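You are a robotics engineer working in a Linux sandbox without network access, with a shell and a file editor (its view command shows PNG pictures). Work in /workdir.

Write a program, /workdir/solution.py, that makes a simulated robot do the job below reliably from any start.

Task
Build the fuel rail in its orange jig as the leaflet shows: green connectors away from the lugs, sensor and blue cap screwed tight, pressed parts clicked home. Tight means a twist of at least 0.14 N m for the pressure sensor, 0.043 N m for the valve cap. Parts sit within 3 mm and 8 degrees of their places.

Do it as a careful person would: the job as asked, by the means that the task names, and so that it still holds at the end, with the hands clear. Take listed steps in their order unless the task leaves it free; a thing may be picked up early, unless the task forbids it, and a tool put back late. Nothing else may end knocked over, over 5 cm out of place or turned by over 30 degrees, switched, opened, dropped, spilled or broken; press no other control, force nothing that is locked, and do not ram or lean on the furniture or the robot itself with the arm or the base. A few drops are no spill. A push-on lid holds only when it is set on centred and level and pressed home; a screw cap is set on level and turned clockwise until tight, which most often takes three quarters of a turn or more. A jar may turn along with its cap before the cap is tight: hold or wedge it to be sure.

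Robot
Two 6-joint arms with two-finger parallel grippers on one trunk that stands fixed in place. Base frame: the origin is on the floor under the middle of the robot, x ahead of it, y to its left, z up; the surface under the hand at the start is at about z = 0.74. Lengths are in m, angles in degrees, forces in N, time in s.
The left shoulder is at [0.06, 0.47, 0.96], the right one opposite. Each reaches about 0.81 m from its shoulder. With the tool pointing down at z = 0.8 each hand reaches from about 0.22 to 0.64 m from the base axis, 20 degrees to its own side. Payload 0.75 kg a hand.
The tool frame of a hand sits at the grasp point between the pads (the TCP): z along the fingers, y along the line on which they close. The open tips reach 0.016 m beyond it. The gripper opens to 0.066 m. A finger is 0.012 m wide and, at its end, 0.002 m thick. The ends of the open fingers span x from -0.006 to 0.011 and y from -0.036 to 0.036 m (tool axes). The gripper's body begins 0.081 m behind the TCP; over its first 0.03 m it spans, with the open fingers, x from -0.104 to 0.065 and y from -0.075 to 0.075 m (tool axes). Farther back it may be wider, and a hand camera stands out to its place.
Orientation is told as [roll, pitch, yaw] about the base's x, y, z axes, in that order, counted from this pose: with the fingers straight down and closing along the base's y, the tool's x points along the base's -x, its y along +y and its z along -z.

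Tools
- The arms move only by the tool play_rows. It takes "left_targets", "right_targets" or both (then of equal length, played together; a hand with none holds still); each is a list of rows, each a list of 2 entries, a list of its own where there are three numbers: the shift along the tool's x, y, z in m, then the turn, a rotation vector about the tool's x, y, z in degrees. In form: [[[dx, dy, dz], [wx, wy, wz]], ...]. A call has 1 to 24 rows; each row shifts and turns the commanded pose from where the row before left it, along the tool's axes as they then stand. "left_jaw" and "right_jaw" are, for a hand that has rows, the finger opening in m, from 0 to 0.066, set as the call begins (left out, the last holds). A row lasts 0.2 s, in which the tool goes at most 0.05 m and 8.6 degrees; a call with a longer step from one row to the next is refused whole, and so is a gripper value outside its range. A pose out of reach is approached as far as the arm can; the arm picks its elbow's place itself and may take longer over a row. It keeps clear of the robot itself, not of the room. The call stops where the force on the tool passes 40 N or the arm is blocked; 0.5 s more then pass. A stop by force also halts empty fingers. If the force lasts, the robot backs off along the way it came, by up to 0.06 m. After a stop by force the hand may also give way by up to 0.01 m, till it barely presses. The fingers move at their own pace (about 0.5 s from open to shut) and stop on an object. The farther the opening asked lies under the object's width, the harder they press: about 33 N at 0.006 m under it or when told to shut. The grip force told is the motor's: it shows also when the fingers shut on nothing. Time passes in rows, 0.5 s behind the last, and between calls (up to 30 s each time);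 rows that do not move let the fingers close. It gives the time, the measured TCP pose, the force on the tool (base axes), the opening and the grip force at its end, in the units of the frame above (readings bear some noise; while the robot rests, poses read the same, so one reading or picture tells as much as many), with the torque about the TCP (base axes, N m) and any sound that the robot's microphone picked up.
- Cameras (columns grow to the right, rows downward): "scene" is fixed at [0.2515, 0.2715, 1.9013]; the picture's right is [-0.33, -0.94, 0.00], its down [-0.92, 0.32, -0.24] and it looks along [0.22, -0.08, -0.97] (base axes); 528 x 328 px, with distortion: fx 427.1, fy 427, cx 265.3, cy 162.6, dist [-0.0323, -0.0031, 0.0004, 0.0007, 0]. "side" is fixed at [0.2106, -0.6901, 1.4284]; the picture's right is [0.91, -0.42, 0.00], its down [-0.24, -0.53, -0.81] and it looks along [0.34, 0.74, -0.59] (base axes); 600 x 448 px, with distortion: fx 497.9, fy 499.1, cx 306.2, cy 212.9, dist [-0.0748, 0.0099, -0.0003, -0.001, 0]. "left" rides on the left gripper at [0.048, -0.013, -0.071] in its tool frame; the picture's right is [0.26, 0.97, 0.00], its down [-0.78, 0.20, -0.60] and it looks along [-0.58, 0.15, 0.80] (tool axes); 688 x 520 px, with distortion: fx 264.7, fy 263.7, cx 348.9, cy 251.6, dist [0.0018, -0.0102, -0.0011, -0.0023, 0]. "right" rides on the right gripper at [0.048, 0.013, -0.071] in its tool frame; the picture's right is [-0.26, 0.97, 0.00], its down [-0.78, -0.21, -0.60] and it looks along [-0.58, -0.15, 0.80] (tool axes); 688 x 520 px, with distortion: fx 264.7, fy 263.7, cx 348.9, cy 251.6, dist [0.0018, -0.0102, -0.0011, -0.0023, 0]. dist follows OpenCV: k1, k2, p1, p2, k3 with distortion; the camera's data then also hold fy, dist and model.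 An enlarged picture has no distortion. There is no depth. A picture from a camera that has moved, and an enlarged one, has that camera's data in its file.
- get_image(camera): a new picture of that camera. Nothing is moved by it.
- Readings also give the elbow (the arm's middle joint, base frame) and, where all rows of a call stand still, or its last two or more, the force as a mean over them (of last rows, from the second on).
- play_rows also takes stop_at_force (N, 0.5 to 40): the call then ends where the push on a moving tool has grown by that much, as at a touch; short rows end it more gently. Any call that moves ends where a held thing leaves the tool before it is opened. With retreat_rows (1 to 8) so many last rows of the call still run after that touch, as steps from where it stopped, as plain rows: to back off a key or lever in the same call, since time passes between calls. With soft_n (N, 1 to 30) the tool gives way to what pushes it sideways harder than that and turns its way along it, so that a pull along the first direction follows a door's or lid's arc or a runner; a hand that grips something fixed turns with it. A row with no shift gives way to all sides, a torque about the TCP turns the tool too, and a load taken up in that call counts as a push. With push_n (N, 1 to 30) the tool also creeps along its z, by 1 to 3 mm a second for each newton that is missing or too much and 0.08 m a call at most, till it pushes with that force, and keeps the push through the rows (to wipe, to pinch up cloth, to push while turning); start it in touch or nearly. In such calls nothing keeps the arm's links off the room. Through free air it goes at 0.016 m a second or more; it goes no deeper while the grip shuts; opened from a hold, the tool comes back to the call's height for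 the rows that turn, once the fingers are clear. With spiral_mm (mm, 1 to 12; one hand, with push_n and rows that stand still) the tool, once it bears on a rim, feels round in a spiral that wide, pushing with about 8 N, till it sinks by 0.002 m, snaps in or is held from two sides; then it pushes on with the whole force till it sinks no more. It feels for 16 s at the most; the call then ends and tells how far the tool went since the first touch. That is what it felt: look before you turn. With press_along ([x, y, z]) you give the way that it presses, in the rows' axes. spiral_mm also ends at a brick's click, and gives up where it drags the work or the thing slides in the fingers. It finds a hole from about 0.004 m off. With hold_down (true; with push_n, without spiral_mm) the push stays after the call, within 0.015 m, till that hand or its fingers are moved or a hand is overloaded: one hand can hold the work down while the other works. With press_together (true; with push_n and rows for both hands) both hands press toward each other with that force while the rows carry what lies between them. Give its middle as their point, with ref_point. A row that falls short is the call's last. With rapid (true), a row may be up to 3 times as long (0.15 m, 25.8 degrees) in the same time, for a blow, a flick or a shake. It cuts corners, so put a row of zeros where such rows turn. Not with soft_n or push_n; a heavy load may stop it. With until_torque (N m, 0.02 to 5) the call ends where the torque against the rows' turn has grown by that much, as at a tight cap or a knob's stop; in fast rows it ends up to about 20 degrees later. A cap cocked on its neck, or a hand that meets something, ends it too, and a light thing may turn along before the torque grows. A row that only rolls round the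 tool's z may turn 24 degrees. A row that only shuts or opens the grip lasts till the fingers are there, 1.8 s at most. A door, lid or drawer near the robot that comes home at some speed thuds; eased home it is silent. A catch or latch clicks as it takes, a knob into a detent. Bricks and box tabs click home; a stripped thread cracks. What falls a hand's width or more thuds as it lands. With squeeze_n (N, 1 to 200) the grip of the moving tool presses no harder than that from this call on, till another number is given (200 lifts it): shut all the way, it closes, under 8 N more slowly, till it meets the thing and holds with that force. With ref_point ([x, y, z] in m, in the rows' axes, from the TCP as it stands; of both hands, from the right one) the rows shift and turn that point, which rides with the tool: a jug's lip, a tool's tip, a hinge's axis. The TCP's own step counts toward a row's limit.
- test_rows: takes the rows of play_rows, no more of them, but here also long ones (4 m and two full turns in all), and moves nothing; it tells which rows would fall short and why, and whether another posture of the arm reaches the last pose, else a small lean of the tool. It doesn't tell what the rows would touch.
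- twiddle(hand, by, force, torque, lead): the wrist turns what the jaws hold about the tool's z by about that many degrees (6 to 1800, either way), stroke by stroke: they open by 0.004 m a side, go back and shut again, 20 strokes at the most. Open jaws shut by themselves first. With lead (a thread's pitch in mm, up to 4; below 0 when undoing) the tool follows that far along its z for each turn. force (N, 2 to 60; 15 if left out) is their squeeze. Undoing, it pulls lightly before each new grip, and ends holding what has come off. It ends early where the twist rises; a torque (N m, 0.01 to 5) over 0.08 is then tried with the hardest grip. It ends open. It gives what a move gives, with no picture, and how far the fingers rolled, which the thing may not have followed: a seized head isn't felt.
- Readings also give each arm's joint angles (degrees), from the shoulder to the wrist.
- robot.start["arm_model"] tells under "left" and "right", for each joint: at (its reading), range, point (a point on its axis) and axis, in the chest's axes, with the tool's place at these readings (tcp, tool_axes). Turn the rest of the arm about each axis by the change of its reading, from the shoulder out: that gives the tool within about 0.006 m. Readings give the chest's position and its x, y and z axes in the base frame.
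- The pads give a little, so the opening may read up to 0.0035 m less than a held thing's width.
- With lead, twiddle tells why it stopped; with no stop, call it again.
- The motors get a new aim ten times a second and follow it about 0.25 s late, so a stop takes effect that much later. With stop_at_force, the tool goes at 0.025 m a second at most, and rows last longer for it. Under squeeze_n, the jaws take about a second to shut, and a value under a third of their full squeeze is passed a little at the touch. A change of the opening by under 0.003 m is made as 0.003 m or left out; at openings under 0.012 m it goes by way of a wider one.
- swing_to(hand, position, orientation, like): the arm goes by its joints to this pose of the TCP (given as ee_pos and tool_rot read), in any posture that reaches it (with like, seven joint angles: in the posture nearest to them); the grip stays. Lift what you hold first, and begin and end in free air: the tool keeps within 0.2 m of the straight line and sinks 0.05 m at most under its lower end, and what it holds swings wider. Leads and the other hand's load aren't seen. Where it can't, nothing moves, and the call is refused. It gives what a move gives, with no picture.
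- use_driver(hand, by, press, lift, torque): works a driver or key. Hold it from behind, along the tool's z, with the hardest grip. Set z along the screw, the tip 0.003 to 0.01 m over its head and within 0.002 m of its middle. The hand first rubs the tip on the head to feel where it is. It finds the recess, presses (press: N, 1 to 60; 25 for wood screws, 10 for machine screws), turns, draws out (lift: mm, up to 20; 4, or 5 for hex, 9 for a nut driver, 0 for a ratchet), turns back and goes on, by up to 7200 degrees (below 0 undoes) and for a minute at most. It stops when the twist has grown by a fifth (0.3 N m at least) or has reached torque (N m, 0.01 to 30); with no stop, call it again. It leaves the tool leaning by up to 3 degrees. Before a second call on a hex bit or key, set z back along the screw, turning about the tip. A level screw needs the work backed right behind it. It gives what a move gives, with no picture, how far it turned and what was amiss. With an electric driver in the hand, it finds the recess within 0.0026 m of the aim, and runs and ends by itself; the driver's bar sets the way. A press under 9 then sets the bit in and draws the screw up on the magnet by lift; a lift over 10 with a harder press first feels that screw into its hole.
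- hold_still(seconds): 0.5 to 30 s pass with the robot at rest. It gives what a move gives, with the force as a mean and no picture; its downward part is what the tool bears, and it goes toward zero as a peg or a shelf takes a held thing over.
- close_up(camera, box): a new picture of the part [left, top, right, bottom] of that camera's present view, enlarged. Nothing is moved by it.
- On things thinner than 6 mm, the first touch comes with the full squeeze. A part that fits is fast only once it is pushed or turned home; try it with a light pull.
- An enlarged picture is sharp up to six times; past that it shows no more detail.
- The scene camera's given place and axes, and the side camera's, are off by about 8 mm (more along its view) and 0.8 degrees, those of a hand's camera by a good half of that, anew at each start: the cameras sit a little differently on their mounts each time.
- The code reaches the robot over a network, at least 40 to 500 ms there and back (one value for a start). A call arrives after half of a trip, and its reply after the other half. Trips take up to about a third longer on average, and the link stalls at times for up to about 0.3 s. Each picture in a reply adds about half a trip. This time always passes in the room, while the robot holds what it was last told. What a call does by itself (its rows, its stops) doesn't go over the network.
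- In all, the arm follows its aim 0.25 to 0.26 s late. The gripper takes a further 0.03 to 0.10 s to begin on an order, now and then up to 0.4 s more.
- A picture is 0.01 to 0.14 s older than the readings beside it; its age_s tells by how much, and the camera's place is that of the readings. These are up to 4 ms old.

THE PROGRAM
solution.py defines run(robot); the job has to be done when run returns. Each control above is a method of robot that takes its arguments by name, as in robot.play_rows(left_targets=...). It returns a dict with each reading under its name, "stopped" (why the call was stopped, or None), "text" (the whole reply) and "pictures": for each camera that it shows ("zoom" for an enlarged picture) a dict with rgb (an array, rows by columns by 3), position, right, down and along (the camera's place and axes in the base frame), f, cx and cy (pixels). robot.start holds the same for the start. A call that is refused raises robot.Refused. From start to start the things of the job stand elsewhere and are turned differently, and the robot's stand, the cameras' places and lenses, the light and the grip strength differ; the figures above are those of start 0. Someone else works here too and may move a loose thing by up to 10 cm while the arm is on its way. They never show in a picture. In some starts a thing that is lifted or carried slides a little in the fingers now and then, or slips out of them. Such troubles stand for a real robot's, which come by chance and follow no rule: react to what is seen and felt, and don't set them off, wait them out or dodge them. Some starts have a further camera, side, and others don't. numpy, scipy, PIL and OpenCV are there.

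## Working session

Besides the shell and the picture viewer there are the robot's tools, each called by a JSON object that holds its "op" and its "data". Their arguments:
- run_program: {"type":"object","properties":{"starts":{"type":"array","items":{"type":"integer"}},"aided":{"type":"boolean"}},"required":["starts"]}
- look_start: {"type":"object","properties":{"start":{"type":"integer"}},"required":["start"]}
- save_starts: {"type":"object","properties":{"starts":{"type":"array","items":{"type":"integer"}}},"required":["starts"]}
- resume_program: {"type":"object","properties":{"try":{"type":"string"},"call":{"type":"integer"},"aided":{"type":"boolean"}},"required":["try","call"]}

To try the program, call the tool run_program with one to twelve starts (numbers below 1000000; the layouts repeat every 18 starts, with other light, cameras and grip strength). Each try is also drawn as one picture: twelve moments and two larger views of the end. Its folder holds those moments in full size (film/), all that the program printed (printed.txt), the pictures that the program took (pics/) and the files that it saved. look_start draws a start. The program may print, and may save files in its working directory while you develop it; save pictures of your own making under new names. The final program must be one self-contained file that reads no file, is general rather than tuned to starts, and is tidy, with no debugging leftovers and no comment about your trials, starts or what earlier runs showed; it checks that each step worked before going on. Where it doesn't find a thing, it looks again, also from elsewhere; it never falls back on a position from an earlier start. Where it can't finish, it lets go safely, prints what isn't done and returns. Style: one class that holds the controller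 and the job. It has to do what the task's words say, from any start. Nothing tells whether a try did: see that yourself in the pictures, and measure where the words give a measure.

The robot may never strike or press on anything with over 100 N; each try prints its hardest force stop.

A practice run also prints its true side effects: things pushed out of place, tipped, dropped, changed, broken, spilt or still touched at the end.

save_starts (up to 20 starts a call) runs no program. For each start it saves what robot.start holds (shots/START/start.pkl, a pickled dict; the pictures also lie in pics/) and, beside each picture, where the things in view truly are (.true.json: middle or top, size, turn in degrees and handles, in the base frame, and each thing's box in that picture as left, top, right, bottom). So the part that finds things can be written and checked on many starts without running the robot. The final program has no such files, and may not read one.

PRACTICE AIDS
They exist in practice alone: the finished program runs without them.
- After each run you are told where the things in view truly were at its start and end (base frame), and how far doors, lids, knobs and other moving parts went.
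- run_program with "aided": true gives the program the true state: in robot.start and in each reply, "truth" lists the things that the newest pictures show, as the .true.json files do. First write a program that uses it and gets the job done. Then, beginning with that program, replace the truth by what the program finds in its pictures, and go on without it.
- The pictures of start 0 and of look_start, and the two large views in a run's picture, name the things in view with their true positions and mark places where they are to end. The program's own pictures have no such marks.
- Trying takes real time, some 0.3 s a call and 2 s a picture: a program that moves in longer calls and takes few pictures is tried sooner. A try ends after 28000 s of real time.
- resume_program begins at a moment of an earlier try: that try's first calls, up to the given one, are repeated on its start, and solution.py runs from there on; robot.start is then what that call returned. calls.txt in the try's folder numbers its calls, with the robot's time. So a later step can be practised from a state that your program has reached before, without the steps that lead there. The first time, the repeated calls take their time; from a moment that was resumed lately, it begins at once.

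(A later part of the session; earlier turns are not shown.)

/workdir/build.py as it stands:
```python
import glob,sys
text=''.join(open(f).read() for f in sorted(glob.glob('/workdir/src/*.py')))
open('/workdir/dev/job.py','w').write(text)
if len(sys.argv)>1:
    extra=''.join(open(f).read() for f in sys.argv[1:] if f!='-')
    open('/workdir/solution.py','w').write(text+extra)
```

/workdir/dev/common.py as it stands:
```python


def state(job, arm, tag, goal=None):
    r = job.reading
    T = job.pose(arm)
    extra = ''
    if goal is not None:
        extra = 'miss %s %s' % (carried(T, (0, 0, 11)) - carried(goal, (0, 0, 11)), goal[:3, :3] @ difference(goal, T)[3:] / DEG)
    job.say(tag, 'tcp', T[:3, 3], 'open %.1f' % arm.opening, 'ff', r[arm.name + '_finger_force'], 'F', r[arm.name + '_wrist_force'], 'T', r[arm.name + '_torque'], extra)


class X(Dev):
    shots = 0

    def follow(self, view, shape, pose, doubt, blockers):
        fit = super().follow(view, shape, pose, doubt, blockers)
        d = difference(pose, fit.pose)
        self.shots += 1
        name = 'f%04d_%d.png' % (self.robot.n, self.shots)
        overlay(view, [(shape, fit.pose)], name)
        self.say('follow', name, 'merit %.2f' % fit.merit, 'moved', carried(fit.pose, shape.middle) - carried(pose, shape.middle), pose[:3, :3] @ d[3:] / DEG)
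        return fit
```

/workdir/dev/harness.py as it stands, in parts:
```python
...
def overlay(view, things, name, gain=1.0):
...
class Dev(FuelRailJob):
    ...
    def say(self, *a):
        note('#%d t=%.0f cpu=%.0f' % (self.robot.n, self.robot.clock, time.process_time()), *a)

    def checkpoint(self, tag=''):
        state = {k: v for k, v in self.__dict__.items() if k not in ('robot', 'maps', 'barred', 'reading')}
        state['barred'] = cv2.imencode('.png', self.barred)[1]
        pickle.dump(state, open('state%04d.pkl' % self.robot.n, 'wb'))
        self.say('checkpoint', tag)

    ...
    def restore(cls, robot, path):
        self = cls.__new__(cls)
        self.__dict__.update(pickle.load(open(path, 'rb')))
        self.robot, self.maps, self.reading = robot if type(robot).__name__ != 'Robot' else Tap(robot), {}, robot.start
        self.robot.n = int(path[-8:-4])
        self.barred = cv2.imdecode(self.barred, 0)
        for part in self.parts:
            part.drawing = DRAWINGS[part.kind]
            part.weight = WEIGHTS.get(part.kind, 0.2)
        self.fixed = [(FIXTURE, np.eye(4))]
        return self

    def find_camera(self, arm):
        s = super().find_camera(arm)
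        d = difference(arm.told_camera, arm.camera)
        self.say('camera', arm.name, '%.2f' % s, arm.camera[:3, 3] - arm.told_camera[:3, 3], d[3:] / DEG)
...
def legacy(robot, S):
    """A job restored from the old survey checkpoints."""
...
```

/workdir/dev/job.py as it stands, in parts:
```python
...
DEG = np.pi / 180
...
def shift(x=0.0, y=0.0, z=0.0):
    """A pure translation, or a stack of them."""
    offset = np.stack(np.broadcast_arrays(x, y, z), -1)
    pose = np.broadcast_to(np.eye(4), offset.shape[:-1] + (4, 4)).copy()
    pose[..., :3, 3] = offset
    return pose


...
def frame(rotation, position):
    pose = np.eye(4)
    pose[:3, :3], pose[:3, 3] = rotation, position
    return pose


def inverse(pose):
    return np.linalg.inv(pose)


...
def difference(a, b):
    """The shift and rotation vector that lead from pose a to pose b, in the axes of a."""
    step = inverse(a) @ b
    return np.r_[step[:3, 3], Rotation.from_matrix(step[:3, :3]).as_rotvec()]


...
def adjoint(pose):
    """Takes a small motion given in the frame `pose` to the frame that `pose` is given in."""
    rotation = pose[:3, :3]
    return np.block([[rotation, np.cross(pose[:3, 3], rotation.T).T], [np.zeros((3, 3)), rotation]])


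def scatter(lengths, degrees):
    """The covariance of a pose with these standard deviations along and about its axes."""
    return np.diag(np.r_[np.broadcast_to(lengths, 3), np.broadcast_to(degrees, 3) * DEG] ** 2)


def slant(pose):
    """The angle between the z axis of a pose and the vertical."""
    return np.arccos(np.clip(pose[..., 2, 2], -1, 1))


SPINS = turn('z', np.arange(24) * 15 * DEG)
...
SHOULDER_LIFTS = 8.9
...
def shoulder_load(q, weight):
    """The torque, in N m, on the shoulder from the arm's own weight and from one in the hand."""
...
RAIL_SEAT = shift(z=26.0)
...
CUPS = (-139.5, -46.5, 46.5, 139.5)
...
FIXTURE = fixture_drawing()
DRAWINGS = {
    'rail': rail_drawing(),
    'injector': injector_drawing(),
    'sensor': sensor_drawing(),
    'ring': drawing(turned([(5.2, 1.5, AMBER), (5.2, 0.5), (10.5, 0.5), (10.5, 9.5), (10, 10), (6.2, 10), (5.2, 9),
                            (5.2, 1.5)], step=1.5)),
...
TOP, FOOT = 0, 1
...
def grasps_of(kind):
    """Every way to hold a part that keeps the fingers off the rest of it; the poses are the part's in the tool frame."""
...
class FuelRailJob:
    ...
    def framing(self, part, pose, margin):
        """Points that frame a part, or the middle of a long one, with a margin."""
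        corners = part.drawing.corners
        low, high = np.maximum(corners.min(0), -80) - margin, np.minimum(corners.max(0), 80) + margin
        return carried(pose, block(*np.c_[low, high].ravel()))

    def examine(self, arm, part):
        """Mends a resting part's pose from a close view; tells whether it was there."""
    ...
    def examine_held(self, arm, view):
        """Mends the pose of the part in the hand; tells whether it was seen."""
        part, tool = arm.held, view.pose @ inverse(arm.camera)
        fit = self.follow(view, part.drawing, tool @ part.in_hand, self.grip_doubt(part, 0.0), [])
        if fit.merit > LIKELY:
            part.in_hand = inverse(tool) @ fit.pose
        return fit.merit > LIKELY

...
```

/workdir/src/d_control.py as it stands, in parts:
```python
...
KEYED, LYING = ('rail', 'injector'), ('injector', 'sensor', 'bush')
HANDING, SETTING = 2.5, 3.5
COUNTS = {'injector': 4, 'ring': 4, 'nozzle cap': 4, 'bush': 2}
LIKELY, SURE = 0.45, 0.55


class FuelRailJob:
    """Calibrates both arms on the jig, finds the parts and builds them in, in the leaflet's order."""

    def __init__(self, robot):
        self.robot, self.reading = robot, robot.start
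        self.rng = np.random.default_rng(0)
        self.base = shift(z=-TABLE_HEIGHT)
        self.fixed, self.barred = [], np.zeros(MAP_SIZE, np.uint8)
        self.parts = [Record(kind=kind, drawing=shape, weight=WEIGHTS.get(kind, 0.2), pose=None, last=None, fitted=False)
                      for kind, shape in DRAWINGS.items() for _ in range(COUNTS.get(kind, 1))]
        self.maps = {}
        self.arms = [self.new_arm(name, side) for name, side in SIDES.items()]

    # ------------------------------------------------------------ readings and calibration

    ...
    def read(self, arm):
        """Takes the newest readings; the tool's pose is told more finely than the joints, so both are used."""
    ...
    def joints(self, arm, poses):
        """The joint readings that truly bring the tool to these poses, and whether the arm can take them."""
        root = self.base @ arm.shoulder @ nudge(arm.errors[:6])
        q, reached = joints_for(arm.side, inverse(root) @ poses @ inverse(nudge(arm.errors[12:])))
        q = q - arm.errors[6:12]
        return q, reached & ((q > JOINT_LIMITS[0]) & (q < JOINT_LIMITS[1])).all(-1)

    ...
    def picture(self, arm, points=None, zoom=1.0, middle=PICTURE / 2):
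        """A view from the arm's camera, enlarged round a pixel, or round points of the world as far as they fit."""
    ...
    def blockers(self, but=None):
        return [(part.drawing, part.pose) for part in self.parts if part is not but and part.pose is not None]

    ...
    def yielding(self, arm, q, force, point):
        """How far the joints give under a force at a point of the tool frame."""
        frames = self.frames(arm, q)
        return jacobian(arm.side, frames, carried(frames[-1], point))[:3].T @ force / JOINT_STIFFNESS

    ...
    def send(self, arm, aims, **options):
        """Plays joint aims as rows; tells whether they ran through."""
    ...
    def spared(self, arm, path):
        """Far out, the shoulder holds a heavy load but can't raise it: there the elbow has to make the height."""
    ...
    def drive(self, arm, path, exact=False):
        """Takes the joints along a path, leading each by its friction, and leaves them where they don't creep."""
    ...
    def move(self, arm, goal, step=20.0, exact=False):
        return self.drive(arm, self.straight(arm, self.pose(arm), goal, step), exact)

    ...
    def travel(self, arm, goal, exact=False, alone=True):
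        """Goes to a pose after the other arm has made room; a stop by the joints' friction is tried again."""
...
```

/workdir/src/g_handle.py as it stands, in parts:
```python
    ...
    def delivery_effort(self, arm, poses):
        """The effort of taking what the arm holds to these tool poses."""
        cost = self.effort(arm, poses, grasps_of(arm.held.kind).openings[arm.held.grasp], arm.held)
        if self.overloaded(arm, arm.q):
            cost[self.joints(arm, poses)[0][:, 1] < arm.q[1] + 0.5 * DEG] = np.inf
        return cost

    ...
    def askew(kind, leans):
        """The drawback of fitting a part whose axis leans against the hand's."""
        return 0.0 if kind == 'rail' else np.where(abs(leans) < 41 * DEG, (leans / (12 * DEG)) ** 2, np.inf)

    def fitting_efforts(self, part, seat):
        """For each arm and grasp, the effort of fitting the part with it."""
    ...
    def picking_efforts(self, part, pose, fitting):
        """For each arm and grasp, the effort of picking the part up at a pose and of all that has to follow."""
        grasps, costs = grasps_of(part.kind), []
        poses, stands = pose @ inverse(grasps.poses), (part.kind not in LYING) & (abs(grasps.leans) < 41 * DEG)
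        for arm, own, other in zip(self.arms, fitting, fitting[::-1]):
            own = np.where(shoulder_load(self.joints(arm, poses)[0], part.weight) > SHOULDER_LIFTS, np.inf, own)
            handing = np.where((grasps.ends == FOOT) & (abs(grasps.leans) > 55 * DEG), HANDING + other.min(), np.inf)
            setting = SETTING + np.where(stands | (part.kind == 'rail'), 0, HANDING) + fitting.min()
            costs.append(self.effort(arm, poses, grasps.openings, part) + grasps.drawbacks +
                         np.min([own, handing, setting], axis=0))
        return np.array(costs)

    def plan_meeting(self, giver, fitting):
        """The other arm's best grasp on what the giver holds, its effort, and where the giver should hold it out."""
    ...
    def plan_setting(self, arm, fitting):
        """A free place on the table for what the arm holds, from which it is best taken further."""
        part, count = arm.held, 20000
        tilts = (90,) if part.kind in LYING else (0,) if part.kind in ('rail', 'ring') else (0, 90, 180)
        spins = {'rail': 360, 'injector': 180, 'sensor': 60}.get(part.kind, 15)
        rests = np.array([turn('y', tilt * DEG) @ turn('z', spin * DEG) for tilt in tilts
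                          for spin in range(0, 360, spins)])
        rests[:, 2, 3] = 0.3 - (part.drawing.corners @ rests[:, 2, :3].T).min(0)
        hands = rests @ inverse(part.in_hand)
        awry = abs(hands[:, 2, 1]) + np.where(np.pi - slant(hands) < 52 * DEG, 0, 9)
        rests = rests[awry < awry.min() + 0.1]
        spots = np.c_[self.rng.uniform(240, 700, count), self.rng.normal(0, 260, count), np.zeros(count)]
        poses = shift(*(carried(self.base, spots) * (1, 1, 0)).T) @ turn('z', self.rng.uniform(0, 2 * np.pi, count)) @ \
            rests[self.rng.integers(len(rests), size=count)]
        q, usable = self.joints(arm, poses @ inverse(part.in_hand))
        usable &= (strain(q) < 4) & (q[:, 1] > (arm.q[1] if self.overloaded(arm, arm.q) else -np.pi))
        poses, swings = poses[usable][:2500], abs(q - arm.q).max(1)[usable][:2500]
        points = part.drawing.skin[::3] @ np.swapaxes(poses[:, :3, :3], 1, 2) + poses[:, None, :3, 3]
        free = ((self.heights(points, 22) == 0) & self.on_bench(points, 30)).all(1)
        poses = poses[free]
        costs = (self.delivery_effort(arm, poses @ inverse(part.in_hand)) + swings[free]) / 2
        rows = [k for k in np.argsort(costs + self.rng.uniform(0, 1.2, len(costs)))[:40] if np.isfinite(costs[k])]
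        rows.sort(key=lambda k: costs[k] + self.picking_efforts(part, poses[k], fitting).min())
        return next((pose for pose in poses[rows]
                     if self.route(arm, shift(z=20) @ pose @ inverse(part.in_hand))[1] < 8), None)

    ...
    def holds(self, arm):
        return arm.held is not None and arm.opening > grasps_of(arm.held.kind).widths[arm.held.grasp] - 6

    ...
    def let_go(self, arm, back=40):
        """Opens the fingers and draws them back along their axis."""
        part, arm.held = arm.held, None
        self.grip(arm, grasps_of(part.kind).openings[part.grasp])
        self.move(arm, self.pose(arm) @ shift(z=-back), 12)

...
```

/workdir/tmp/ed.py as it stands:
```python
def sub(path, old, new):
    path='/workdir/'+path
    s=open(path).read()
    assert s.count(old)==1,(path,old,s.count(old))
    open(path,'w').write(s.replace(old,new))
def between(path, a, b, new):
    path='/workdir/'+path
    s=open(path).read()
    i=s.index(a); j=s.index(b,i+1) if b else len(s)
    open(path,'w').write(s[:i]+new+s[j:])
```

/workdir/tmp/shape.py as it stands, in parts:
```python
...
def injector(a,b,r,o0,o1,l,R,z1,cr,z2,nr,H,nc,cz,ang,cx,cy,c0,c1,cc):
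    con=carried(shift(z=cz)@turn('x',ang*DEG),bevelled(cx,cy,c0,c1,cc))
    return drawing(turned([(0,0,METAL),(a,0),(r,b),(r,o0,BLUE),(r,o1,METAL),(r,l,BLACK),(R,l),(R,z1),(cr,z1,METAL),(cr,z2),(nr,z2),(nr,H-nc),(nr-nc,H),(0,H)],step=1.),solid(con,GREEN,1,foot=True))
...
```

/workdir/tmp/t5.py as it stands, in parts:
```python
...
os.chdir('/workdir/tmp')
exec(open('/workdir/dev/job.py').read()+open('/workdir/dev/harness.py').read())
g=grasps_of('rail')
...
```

```bash
cd /workdir && python3 - <<'EOF'
exec(open('/workdir/tmp/ed.py').read())
sub('src/g_handle.py','''            own = np.where(shoulder_load(self.joints(arm, poses)[0], part.weight) > SHOULDER_LIFTS, np.inf, own)
''','''            too_far = shoulder_load(self.joints(arm, poses)[0], part.weight) > SHOULDER_LIFTS
''')
sub('src/g_handle.py','''np.min([own, handing, setting], axis=0))''','''np.where(too_far, setting + SETTING, np.min([own, handing, setting], axis=0)))''')
sub('src/g_handle.py','''costs = (self.delivery_effort(arm, poses @ inverse(part.in_hand)) + swings[free]) / 2''','''costs = self.delivery_effort(arm, poses @ inverse(part.in_hand)) / 2 + swings[free]''')
sub('src/d_control.py','''LIKELY, SURE = 0.45, 0.55
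''','''LIKELY, SURE = 0.45, 0.55


def leaflet():
    """The steps in their order: what goes where, how far it has to go in, and the drawing and pose of its host."""
    def step(kind, host, x, y, entry, seat):
        return Record(kind=kind, host=host, seat=host[1] @ shift(x, y, seat), depth=entry - seat, done=False)

    rail = DRAWINGS['rail'], RAIL_SEAT
    injectors = [step('injector', rail, x, 0, 32, 21) for x in CUPS]
    nozzles = [(DRAWINGS['injector'], injector.seat) for injector in injectors]
    return [step('rail', (FIXTURE, np.eye(4)), 0, 0, 39, 26), step('inlet cap', rail, 179, 0, 58, 43),
            step('damper', rail, 93, 0, 28, 14), step('valve cap', rail, -93, 0, 36, 27),
            step('sensor', rail, 0, 0, 28, 18.2), *[step('bush', rail, x, 25, 10, 2) for x in (-93, 93)], *injectors,
            *[step('ring', nozzle, 0, 0, 78.3, 55) for nozzle in nozzles],
            *[step('nozzle cap', nozzle, 0, 0, 78.3, 65) for nozzle in nozzles]]
''')
sub('src/d_control.py','''        self.maps = {}
        self.arms''','''        self.steps, self.maps = leaflet(), {}
        self.arms''')
sub('dev/harness.py','''        self.fixed = [(FIXTURE, np.eye(4))]
''','''        self.fixed = [(FIXTURE, np.eye(4))]
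        done = [s.done for s in getattr(self, 'steps', [])]
        self.steps = leaflet()
        for s, d in zip(self.steps, done):
            s.done = d
''')
EOF
cat > src/h_fit.py <<'EOF'

    # ------------------------------------------------------------ fitting

    def seat_poses(self, arm, step):
        """The tool poses at which the held part is in its seat, and the effort of each."""
        part = arm.held
        poses = step.seat @ (SPINS[:1] if part.kind in KEYED else SPINS) @ inverse(part.in_hand)
        grasps, lean = grasps_of(part.kind), np.pi - slant(part.in_hand)
        drawback = grasps.drawbacks[part.grasp] + self.askew(part.kind, lean)
        return poses, self.delivery_effort(arm, poses) + (drawback if grasps.ends[part.grasp] == TOP else np.inf)

    def take_aim(self, arm, step):
        """Holds the part just over its seat and looks at both; gives the seat's pose as this arm has to reckon it."""
        part, (poses, costs) = arm.held, self.seat_poses(arm, step)
        seat = poses[np.argmin(costs + 0.1 * abs(self.joints(arm, poses)[0] - arm.q).max(1))] @ part.in_hand
        shape, host = step.host
        on_host, above = inverse(host) @ seat, shift(z=step.depth + 9)
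        if not (self.travel(arm, above @ seat @ inverse(part.in_hand)) and self.holds(arm)):
            return None
        for _ in range(3):
            pose = self.pose(arm) @ part.in_hand
            view = self.picture(arm, np.vstack([self.framing(part, pose, 8), self.framing(part, seat, 14)]),
                                1.0 if part.kind == 'rail' else 2.5)
            if not self.examine_held(arm, view):
                return None
            pose = view.pose @ inverse(arm.camera) @ part.in_hand
            if part.kind != 'rail':
                to_middle = adjoint(shift(*-shape.middle) @ on_host)
                doubt = to_middle @ scatter((0.8, 0.8, 0.3), 0.3 if shape is DRAWINGS['rail'] else 2.0) @ to_middle.T
                others = [thing for thing in self.blockers() if not np.allclose(thing[1], host, atol=3)]
                fit = self.follow(view, shape, host, doubt, others + [(part.drawing, pose)])
                seat = frame(seat[:3, :3], (fit.pose @ on_host)[:3, 3]) if fit.merit > LIKELY else seat
            miss = difference(above @ seat, pose)
            if np.linalg.norm(miss[:2]) < 3 and np.linalg.norm(miss[3:]) < 3 * DEG:
                break
            self.move(arm, above @ seat @ inverse(part.in_hand), 8)
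        return seat

    def fetch(self, step):
        """Gets a part for a step into a hand that can fit it; gives that arm."""
        fitting = None
        for _ in range(10):
            arm = next((arm for arm in self.arms if arm.held), None)
            loose = [part for part in self.parts if part.kind == step.kind and not part.fitted]
            fitting = self.fitting_efforts(loose[0], step.seat) if fitting is None else fitting
            if arm is None:
                known = [part for part in loose if part.pose is not None]
                if not known:
                    return None
                self.pick(min(known, key=lambda part: self.picking_efforts(part, part.pose, fitting).min()), fitting)
            elif not self.holds(arm):
                return None
            else:
                own = self.seat_poses(arm, step)[1].min()
                if own < fitting.min() + SETTING + 1:
                    return arm
                meeting = self.plan_meeting(arm, fitting) if grasps_of(step.kind).ends[arm.held.grasp] == FOOT else None
                if meeting and meeting.cost < np.inf and meeting.fitting < fitting.min() + SETTING + 2:
                    self.hand_over(arm, meeting)
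                else:
                    self.put_down(arm, fitting)
        return None
EOF
cat >> dev/common.py <<'EOF'
    def pick(self, part, fitting):
        self.say('pick', part.kind, part.pose[:3, 3], 'tilt %.0f' % (slant(part.pose) / DEG))
        super().pick(part, fitting)
        for arm in self.arms:
            if arm.held:
                g = grasps_of(part.kind)
                state(self, arm, 'picked %s w %.1f end %d lean %.0f' % (arm.name, g.widths[part.grasp], g.ends[part.grasp], g.leans[part.grasp] / DEG))

    def close_on(self, arm, part, grasp, pose):
        r = super().close_on(arm, part, grasp, pose)
        self.say('close_on', arm.name, 'open %.1f' % arm.opening, None if r is None else (r - grasps_of(part.kind).poses[grasp])[:3, 3], 'q', (arm.q / DEG).round())
        return r

    def put_down(self, arm, fitting):
        part = arm.held
        super().put_down(arm, fitting)
        self.say('put down', None if part.pose is None else (inverse(self.base) @ part.pose)[:3, 3])

    def hand_over(self, giver, meeting):
        self.say('meeting cost %.1f fitting %.1f' % (meeting.cost, meeting.fitting), (inverse(self.base) @ meeting.pose)[:3, 2:].T.ravel())
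        super().hand_over(giver, meeting)
        self.say('handed', [a.held is not None for a in self.arms], [round(a.opening, 1) for a in self.arms])


def lower(job, arm, step, seat, heights, exact=True):
    part = arm.held
    goal = seat @ inverse(part.in_hand)
    for h in heights:
        job.move(arm, shift(z=h) @ goal, 3, exact and h > step.depth)
        P = job.pose(arm) @ part.in_hand
        job.say('h %.1f' % h, P[:3, 3] - seat[:3, 3], 'tilt', (seat[:3, :3] @ difference(seat, P)[3:]) / DEG, 'F', job.reading[arm.name + '_wrist_force'], 'open %.1f' % arm.opening)


def seat_rail(job):
    step = job.steps[0]
    arm = job.fetch(step)
    rail = arm.held
    seat = job.take_aim(arm, step)
    lower(job, arm, step, seat, (14, 8, 3, 0, -2))
    job.let_go(arm, 50)
    rail.pose = RAIL_SEAT
    job.examine(arm, rail)
    job.say('rail', difference(RAIL_SEAT, rail.pose) / [1, 1, 1, DEG, DEG, DEG])
    rail.pose, rail.fitted, step.done = RAIL_SEAT, True, True
    job.checkpoint('seated')
EOF
cat > dev/exp7.py <<'EOF'


def trial(robot):
    job = legacy(robot, 0)
    job.__class__ = X
    seat_rail(job)
EOF
python3 build.py dev/harness.py dev/common.py dev/exp7.py
```

```text
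(no output)
```

{"op": "resume_program", "data": {"try": "runs/013_start0", "call": 111}}

```text
start 0: the program ran to its end; ended at 289 s after 28 calls; force stops 0; side effects: none; picture: runs/019_start0/film.png
truly, at the start (base frame, m): fuel rail middle [0.651, 0.078, 0.769], turned -92.0 degrees; cushion ring middle [0.419, 0.633, 0.745], turned -69.0 degrees; nozzle cap middle [0.299, 0.193, 0.749], turned 174.0 degrees; cushion ring middle [0.304, 0.501, 0.745], turned -59.0 degrees; nozzle cap middle [0.716, 0.389, 0.749], turned -104.0 degrees; cushion ring middle [0.407, 0.381, 0.745], turned 162.0 degrees; nozzle cap middle [0.467, 0.475, 0.749], turned -146.0 degrees; cushion ring middle [0.358, 0.268, 0.745], turned 109.0 degrees; nozzle cap middle [0.678, 0.458, 0.749], turned 116.0 degrees; fuel injector middle [0.4, 0.186, 0.748], turned 147.0 degrees; fuel injector middle [0.495, 0.054, 0.756], turned 116.0 degrees; fuel injector middle [0.597, 0.461, 0.748], turned 35.0 degrees; fuel injector middle [0.419, 0.126, 0.748], turned -84.0 degrees; pressure sensor middle [0.621, -0.342, 0.752], turned -95.0 degrees; pulse damper middle [0.577, 0.14, 0.756], turned -104.0 degrees; mounting bush middle [0.612, -0.294, 0.749], turned -178.0 degrees
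truly, at the end (base frame, m): fuel rail middle [0.519, 0.101, 0.795], turned -90.0 degrees; cushion ring middle [0.419, 0.633, 0.745], turned -69.0 degrees; nozzle cap middle [0.299, 0.193, 0.749], turned 174.0 degrees; cushion ring middle [0.304, 0.501, 0.745], turned -59.0 degrees; nozzle cap middle [0.716, 0.389, 0.749], turned -104.0 degrees; cushion ring middle [0.407, 0.381, 0.745], turned 162.0 degrees; nozzle cap middle [0.467, 0.475, 0.749], turned -146.0 degrees; cushion ring middle [0.358, 0.268, 0.745], turned 109.0 degrees; nozzle cap middle [0.678, 0.458, 0.749], turned 116.0 degrees; fuel injector middle [0.4, 0.186, 0.748], turned 147.0 degrees; fuel injector middle [0.495, 0.054, 0.756], turned 116.0 degrees; fuel injector middle [0.597, 0.461, 0.748], turned 35.0 degrees; fuel injector middle [0.419, 0.126, 0.748], turned -84.0 degrees; pressure sensor middle [0.621, -0.342, 0.752], turned -95.0 degrees; pulse damper middle [0.577, 0.14, 0.756], turned -104.0 degrees; mounting bush middle [0.612, -0.294, 0.749], turned -178.0 degrees
```

```bash
cd /workdir/runs/019_start0 && cat log.txt | cut -c1-220
```

```text
#111 t=0 cpu=2 pick rail [ 21.74 132.6   -0.12] tilt 0
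#114 t=229 cpu=2 follow f0114_1.png merit 0.73 moved [-0.1   0.11  0.46] [-0.09 -0.04 -0.09]
#116 t=234 cpu=2 close_on left open 21.4 [3.26 0.   2.95] q [35. 61. 53. -5. 27.  3.]
#117 t=236 cpu=2 picked left w 22.0 end 0 lean 40 tcp [ 25.4  138.13  70.47] open 21.4 ff 33.2 F [-14.1, 9.5, -4.4] T [-0.01, -0.14, -0.01] 
#120 t=247 cpu=3 follow f0120_2.png merit 0.79 moved [ 0.08  0.79 -0.76] [0.23 0.08 0.02]
#123 t=254 cpu=3 put down [310.78  62.25 740.3 ]
#123 t=254 cpu=4 pick rail [  41.52 -200.13    0.3 ] tilt 0
#125 t=257 cpu=4 follow f0125_3.png merit 0.73 moved [ 0.35  1.35 -0.17] [ 0.09  0.05 -0.06]
#127 t=262 cpu=4 close_on left open 20.8 [ 0.62  0.   -0.78] q [  57.   42.   81.    8.   61. -124.]
#128 t=264 cpu=4 picked left w 22.0 end 0 lean 10 tcp [  41.69 -200.94   63.35] open 20.8 ff 33.4 F [-0.7, 1.3, -6.9] T [0.03, -0.08, -0.02] 
#131 t=274 cpu=4 follow f0131_4.png merit 0.63 moved [-0.33  0.12 -0.27] [-0.26 -0.28  1.82]
#132 t=277 cpu=4 h 14.0 [-0.92 -0.99 11.64] tilt [-0.05  0.24  0.03] F [11.4, -7.9, -5.9] open 20.8
#133 t=279 cpu=4 h 8.0 [0.87 0.56 9.29] tilt [ 0.3  -0.18 -0.19] F [-2.1, 2.0, -4.8] open 20.8
#134 t=281 cpu=4 h 3.0 [0.35 0.14 5.17] tilt [ 0.23 -0.13 -0.15] F [4.5, -4.6, -2.9] open 20.8
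#135 t=282 cpu=4 h 0.0 [0.43 0.63 5.27] tilt [ 0.3  -0.2  -0.19] F [0.2, 1.3, -1.6] open 20.8
#136 t=284 cpu=4 h -2.0 [0.51 0.61 4.83] tilt [ 0.25 -0.05 -0.06] F [5.7, -6.9, 2.0] open 20.8
#139 t=288 cpu=5 follow f0139_5.png merit 0.68 moved [-0.66  0.63  0.15] [ 0.02 -0.06 -0.05]
#139 t=288 cpu=5 rail [-0.64  0.65  0.14  0.02 -0.06 -0.05]
#139 t=288 cpu=5 checkpoint seated
```

```bash
cd /workdir && cat >> dev/common.py <<'EOF'


def logged_drive(self, arm, path, exact=False):
    q0, bias = arm.q.copy(), arm.bias.copy()
    path = self.spared(arm, path)
    way, last = np.zeros(6), arm.q
    for q in path:
        way, last = np.clip(way + (q - last) / (0.03 * DEG), -1, 1), q
    lag = self.lag(arm, last, way)
    ok = FuelRailJob.drive(self, arm, path, exact)
    with open('drives.pkl', 'ab') as f:
        pickle.dump((arm.side, arm.held.weight if arm.held else 0, ok, exact, q0, np.array(path[-3:]), way, lag, arm.q.copy(), self.robot.n), f)
    return ok


X.drive = logged_drive


def snap(job, arm, tag, zoom=2.5, also=()):
    part = arm.held
    pose = job.pose(arm) @ part.in_hand
    v = job.picture(arm, job.framing(part, pose, 14), zoom)
    overlay(v, [(part.drawing, pose), *also], 's%04d_%s.png' % (job.robot.n, tag))
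    return v


def press_test(job, arm, step, seat, forces):
    part = arm.held
    goal = seat @ inverse(part.in_hand)
    for F in forces:
        h = (job.pose(arm) @ part.in_hand)[2, 3] - seat[2, 3]
        q = job.joints(arm, shift(z=h) @ goal)[0]
        way = np.sign(job.joints(arm, shift(z=h - 3) @ goal)[0] - arm.q) * (abs(job.joints(arm, shift(z=h - 3) @ goal)[0] - arm.q) > 0.05 * DEG)
        aim = q - job.lag(arm, q, way) + job.yielding(arm, q, (0, 0, -F), part.in_hand[:3, 3])
        ok = job.send(arm, [aim] * 3)
        P = job.pose(arm) @ part.in_hand
        job.say('F %2d' % F, P[:3, 3] - seat[:3, 3], 'tilt', ((seat[:3, :3] @ difference(seat, P)[3:]) / DEG).round(1), job.reading[arm.name + '_wrist_force'], 'open %.1f' % arm.opening)
        if not ok:
            break
    job.send(arm, [arm.q - job.lag(arm, arm.q, 0)] * 2)
    P = job.pose(arm) @ part.in_hand
    job.say('relaxed', P[:3, 3] - seat[:3, 3], job.reading[arm.name + '_wrist_force'])


def finish(job, arm, step, seat):
    part = arm.held
    snap(job, arm, 'pressed', also=[step.host])
    job.let_go(arm, 35)
    part.pose = seat
    v = job.picture(arm, job.framing(part, seat, 14), 3)
    job.follow(v, step.host[0], step.host[1], scatter(0.8, 0.2), [(part.drawing, seat)])
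    job.follow(v, part.drawing, seat, scatter((0.5, 0.5, 3), 1.0), job.blockers(part))
    part.fitted = step.done = True
    job.checkpoint(step.kind)


def press_step(job, step, forces=(1, 2, 3, 4, 6, 8, 10, 12, 15, 18, 21, 24, 27)):
    arm = job.fetch(step)
    if arm is None:
        return job.say('FETCH FAILED')
    seat = job.take_aim(arm, step)
    if seat is None:
        return job.say('AIM FAILED')
    job.checkpoint('aimed')
    lower(job, arm, step, seat, (step.depth + 2,))
    press_test(job, arm, step, seat, forces)
    finish(job, arm, step, seat)
EOF
cat > dev/exp7.py <<'EOF'


def trial(robot):
    job = X.restore(robot, '/workdir/runs/019_start0/state0139.pkl')
    press_step(job, job.steps[1])
    press_step(job, job.steps[2])
EOF
python3 build.py dev/harness.py dev/common.py dev/exp7.py
```

```text
(no output)
```

{"op": "resume_program", "data": {"try": "runs/019_start0", "call": 139}}

```text
start 0: the program ran to its end; ended at 391 s after 57 calls; force stops 0; side effects: none; picture: runs/020_start0/film.png
truly, at the start (base frame, m): fuel rail middle [0.651, 0.078, 0.769], turned -92.0 degrees; cushion ring middle [0.419, 0.633, 0.745], turned -69.0 degrees; nozzle cap middle [0.299, 0.193, 0.749], turned 174.0 degrees; cushion ring middle [0.304, 0.501, 0.745], turned -59.0 degrees; nozzle cap middle [0.716, 0.389, 0.749], turned -104.0 degrees; cushion ring middle [0.407, 0.381, 0.745], turned 162.0 degrees; nozzle cap middle [0.467, 0.475, 0.749], turned -146.0 degrees; cushion ring middle [0.358, 0.268, 0.745], turned 109.0 degrees; nozzle cap middle [0.678, 0.458, 0.749], turned 116.0 degrees; fuel injector middle [0.4, 0.186, 0.748], turned 147.0 degrees; fuel injector middle [0.495, 0.054, 0.756], turned 116.0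 degrees; fuel injector middle [0.597, 0.461, 0.748], turned 35.0 degrees; fuel injector middle [0.419, 0.126, 0.748], turned -84.0 degrees; pressure sensor middle [0.621, -0.342, 0.752], turned -95.0 degrees; pulse damper middle [0.577, 0.14, 0.756], turned -104.0 degrees; mounting bush middle [0.612, -0.294, 0.749], turned -178.0 degrees
truly, at the end (base frame, m): fuel rail middle [0.518, 0.101, 0.795], turned -90.0 degrees; cushion ring middle [0.419, 0.633, 0.745], turned -69.0 degrees; nozzle cap middle [0.299, 0.193, 0.749], turned 174.0 degrees; cushion ring middle [0.304, 0.501, 0.745], turned -59.0 degrees; nozzle cap middle [0.716, 0.389, 0.749], turned -104.0 degrees; cushion ring middle [0.407, 0.381, 0.745], turned 162.0 degrees; nozzle cap middle [0.467, 0.475, 0.749], turned -146.0 degrees; cushion ring middle [0.358, 0.268, 0.745], turned 109.0 degrees; nozzle cap middle [0.678, 0.458, 0.749], turned 116.0 degrees; fuel injector middle [0.4, 0.186, 0.748], turned 147.0 degrees; fuel injector middle [0.495, 0.054, 0.756], turned 116.0 degrees; fuel injector middle [0.597, 0.461, 0.748], turned 35.0 degrees; fuel injector middle [0.419, 0.126, 0.748], turned -84.0 degrees; pressure sensor middle [0.621, -0.342, 0.752], turned -95.0 degrees; pulse damper middle [0.505, 0.008, 0.801], turned -75.0 degrees; mounting bush middle [0.612, -0.294, 0.749], turned -178.0 degrees
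```

```bash
cd /workdir/runs/020_start0 && cat log.txt | cut -c1-200
```

```text
#139 t=0 cpu=1 pick inlet cap [158.55 -56.99   0.11] tilt 0
#142 t=300 cpu=1 follow f0142_6.png merit 0.86 moved [-0.75  0.01  0.04] [0.02 0.01 0.  ]
#144 t=305 cpu=1 close_on right open 13.4 [-0.03  0.    0.52] q [47. 52. 65. -4. 57. 35.]
#145 t=307 cpu=1 picked right w 14.9 end 0 lean 10 tcp [159.88 -57.    51.02] open 13.4 ff 32.5 F [-5.1, -4.3, -4.1] T [0.28, -0.18, -0.02] 
#147 t=310 cpu=2 follow f0147_7.png merit 0.87 moved [-0.09  0.04  0.07] [ 0.24 -0.18  0.04]
#147 t=310 cpu=2 follow f0147_8.png merit 0.74 moved [-1.09  0.3   0.13] [ 0.06 -0.   -0.03]
#149 t=312 cpu=2 follow f0149_9.png merit 0.87 moved [-0.    0.01 -0.02] [ 0.01 -0.13  0.02]
#149 t=312 cpu=2 follow f0149_10.png merit 0.74 moved [-1.08  0.31  0.5 ] [0.02 0.08 0.01]
#149 t=312 cpu=2 checkpoint aimed
#150 t=315 cpu=2 h 17.0 [ 0.82 -0.93 15.95] tilt [-0.27 -0.23  0.04] F [10.5, 8.0, -0.9] open 13.4
#151 t=316 cpu=2 F  1 [ 1.37 -0.47 12.65] tilt [-0.  -0.2 -0. ] [9.2, 8.1, 4.6] open 13.4
#152 t=318 cpu=2 F  2 [-0.95  0.72 12.23] tilt [ 0.2  0.2 -0. ] [4.2, 3.5, 4.9] open 13.4
#153 t=320 cpu=2 F  3 [ 0.79 -0.62  8.34] tilt [ 0.1 -0.2  0.1] [7.7, 6.4, 4.4] open 13.4
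#154 t=321 cpu=2 F  4 [ 0.72 -1.21  5.2 ] tilt [-0.3 -0.1 -0.1] [-16.3, -13.2, 1.2] open 13.4
#155 t=322 cpu=2 F  6 [ 1.29 -0.94  2.1 ] tilt [-0.3 -0.4  0.2] [-11.6, -9.4, 5.3] open 13.4
#156 t=324 cpu=2 F  8 [ 0.94 -0.59  1.8 ] tilt [-0.3 -0.1 -0.1] [4.2, 3.4, 12.2] open 13.4
   #157 play_rows: heard: snap
#157 t=325 cpu=2 F 10 [1.08 0.05 0.91] tilt [ 0.  -0.3  0.2] [-9.0, -7.7, 12.6] open 13.4
#158 t=327 cpu=2 F 12 [1.07 0.08 1.03] tilt [-0.  -0.3  0.1] [-12.8, -10.7, 14.9] open 13.4
#159 t=328 cpu=2 F 15 [ 1.11 -0.02  0.98] tilt [-0.3 -0.1 -0.2] [-13.7, -10.8, 15.9] open 13.4
#160 t=330 cpu=2 F 18 [1.29 0.01 0.72] tilt [-0.1 -0.3  0.1] [-12.7, -9.6, 17.1] open 13.4
#161 t=331 cpu=2 F 21 [ 1.25 -0.    0.62] tilt [-0.2 -0.2 -0.2] [-9.6, -7.9, 21.3] open 13.4
#162 t=333 cpu=2 F 24 [ 1.29 -0.09  0.3 ] tilt [-0.2 -0.2  0.2] [8.2, 7.0, 24.9] open 13.4
#163 t=334 cpu=2 F 27 [ 1.34 -0.21 -0.28] tilt [-0.1 -0.2 -0.2] [6.4, 4.9, 28.4] open 13.4
#164 t=336 cpu=2 relaxed [ 1.27 -0.83 -1.  ] [-14.9, -11.2, -7.2]
#168 t=340 cpu=2 follow f0168_11.png merit 0.76 moved [ 0.01 -0.34  0.23] [ 0.02 -0.04 -0.02]
#168 t=340 cpu=3 follow f0168_12.png merit 0.83 moved [ 0.9  -0.28  0.26] [ 0.08  0.11 -0.  ]
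#168 t=340 cpu=3 checkpoint inlet cap
#168 t=340 cpu=3 pick damper [-40.09  71.76  -0.52] tilt 0
#171 t=352 cpu=3 follow f0171_13.png merit 0.67 moved [ 0.12  0.55 -0.06] [ 0.02  0.07 -0.02]
#173 t=357 cpu=3 close_on left open 30.4 [1.56 0.   1.63] q [ 29.  58.  53.  16.  56. -57.]
#174 t=359 cpu=3 picked left w 32.0 end 0 lean 20 tcp [-39.93  71.9   63.32] open 30.4 ff 33.6 F [-13.2, 6.9, -2.3] T [-0.19, -0.26, 0.08] 
#176 t=362 cpu=3 follow f0176_14.png merit 0.80 moved [-0.56 -0.45 -0.57] [-0.03  0.27 -0.07]
#176 t=362 cpu=3 follow f0176_15.png merit 0.79 moved [0.25 0.14 0.33] [ 0.07  0.01 -0.06]
#176 t=362 cpu=3 checkpoint aimed
#177 t=365 cpu=3 h 16.0 [ 0.84  0.3  15.04] tilt [ 0.03 -0.    0.09] F [3.1, -2.5, -1.7] open 30.4
#178 t=366 cpu=3 F  1 [ 0.97 -0.07 14.94] tilt [-0.  -0.1  0.1] [8.6, -9.2, 0.8] open 30.4
#179 t=368 cpu=3 F  2 [-0.44 -0.39 12.86] tilt [-0.1  0.3  0. ] [-8.3, 7.4, -0.3] open 30.4
#180 t=369 cpu=3 F  3 [-0.2  -0.9   9.89] tilt [-0.3 -0.   0. ] [-3.4, 2.2, 6.1] open 30.4
#181 t=371 cpu=3 F  4 [-1.16 -0.38  4.88] tilt [-0.   0.5  0. ] [-16.2, 17.6, 4.5] open 30.4
#182 t=372 cpu=3 F  6 [-0.96 -0.38  4.81] tilt [-0.1  0.4  0. ] [-9.6, 9.2, 10.4] open 30.4
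#183 t=374 cpu=3 F  8 [-0.3   0.06  4.44] tilt [-0.2 -0.   0.1] [1.2, -0.5, 14.2] open 30.4
#184 t=375 cpu=3 F 10 [-0.39  0.07  4.3 ] tilt [0.1 0.2 0.1] [-7.7, 8.3, 15.3] open 30.4
   #185 play_rows: heard: snap
#185 t=377 cpu=3 F 12 [-0.49 -0.3   3.16] tilt [-0.1  0.1  0.1] [-7.3, 7.1, 16.0] open 30.4
#186 t=378 cpu=3 F 15 [-0.42 -0.42  2.55] tilt [-0.1  0.1 -0. ] [-14.2, 15.1, 15.1] open 30.4
#187 t=380 cpu=3 F 18 [-0.26 -0.32  2.42] tilt [-0.1  0.1 -0. ] [-8.2, 10.1, 21.4] open 30.4
#188 t=381 cpu=3 F 21 [-0.22 -0.39  2.22] tilt [-0.   0.1  0.1] [0.9, 0.7, 23.9] open 30.1
#189 t=383 cpu=4 F 24 [-0.09 -0.21  1.8 ] tilt [-0.   0.   0.3] [8.4, -9.4, 26.9] open 30.1
#191 t=385 cpu=4 F 27 [-0.15 -0.09  1.46] tilt [-0.2 -0.1  0.3] [-1.0, 0.5, -2.4] open 30.1
#192 t=387 cpu=4 relaxed [-0.44 -0.38  1.58] [-16.5, 16.9, -4.1]
#196 t=391 cpu=4 follow f0196_16.png merit 0.80 moved [-0.68 -0.37  0.5 ] [ 0.02 -0.06 -0.01]
#196 t=391 cpu=4 follow f0196_17.png merit 0.77 moved [-0.58 -0.08  3.76] [ 0.11 -0.28  0.  ]
#196 t=391 cpu=4 checkpoint damper
```

```bash
cd /workdir; ls; ls dev runs; wc -l dev/*.py src/*.py 2>/dev/null; cat build.py
```

```text
build.py
dev
mont.py
pics
runs
shots
solution.py
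src
start0
tmp
dev:
__pycache__
common.py
exp1.py
exp2.py
exp3.py
exp4.py
exp5.py
exp6.py
exp7.py
geo.py
harness.py
job.py
kin.py
mod0.py
rig.py

runs:
002_start0
003_start0
004_start0
004_start1
004_start2
005_start0
006_start0
006_start12
006_start3
006_start8
007_start0
008_start0
009_start0
009_start3
010_start0
011_start0
012_start0
012_start1
012_start2
012_start7
013_start0
013_start1
013_start13
013_start2
013_start7
013_start9
014_start2
015_start0
016_start0
017_start0
018_start0
019_start0
020_start0
   136 dev/common.py
    25 dev/exp1.py
    25 dev/exp2.py
    13 dev/exp3.py
    32 dev/exp4.py
    59 dev/exp5.py
    28 dev/exp6.py
     6 dev/exp7.py
   141 dev/geo.py
   119 dev/harness.py
  1655 dev/job.py
    57 dev/kin.py
    53 dev/mod0.py
    45 dev/rig.py
   159 src/a_base.py
   331 src/b_shapes.py
   276 src/c_vision.py
   395 src/d_control.py
    64 src/e_setup.py
   178 src/f_find.py
   190 src/g_handle.py
    62 src/h_fit.py
  4049 total
import glob,sys
text=''.join(open(f).read() for f in sorted(glob.glob('/workdir/src/*.py')))
open('/workdir/dev/job.py','w').write(text)
if len(sys.argv)>1:
    extra=''.join(open(f).read() for f in sys.argv[1:] if f!='-')
    open('/workdir/solution.py','w').write(text+extra)
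```

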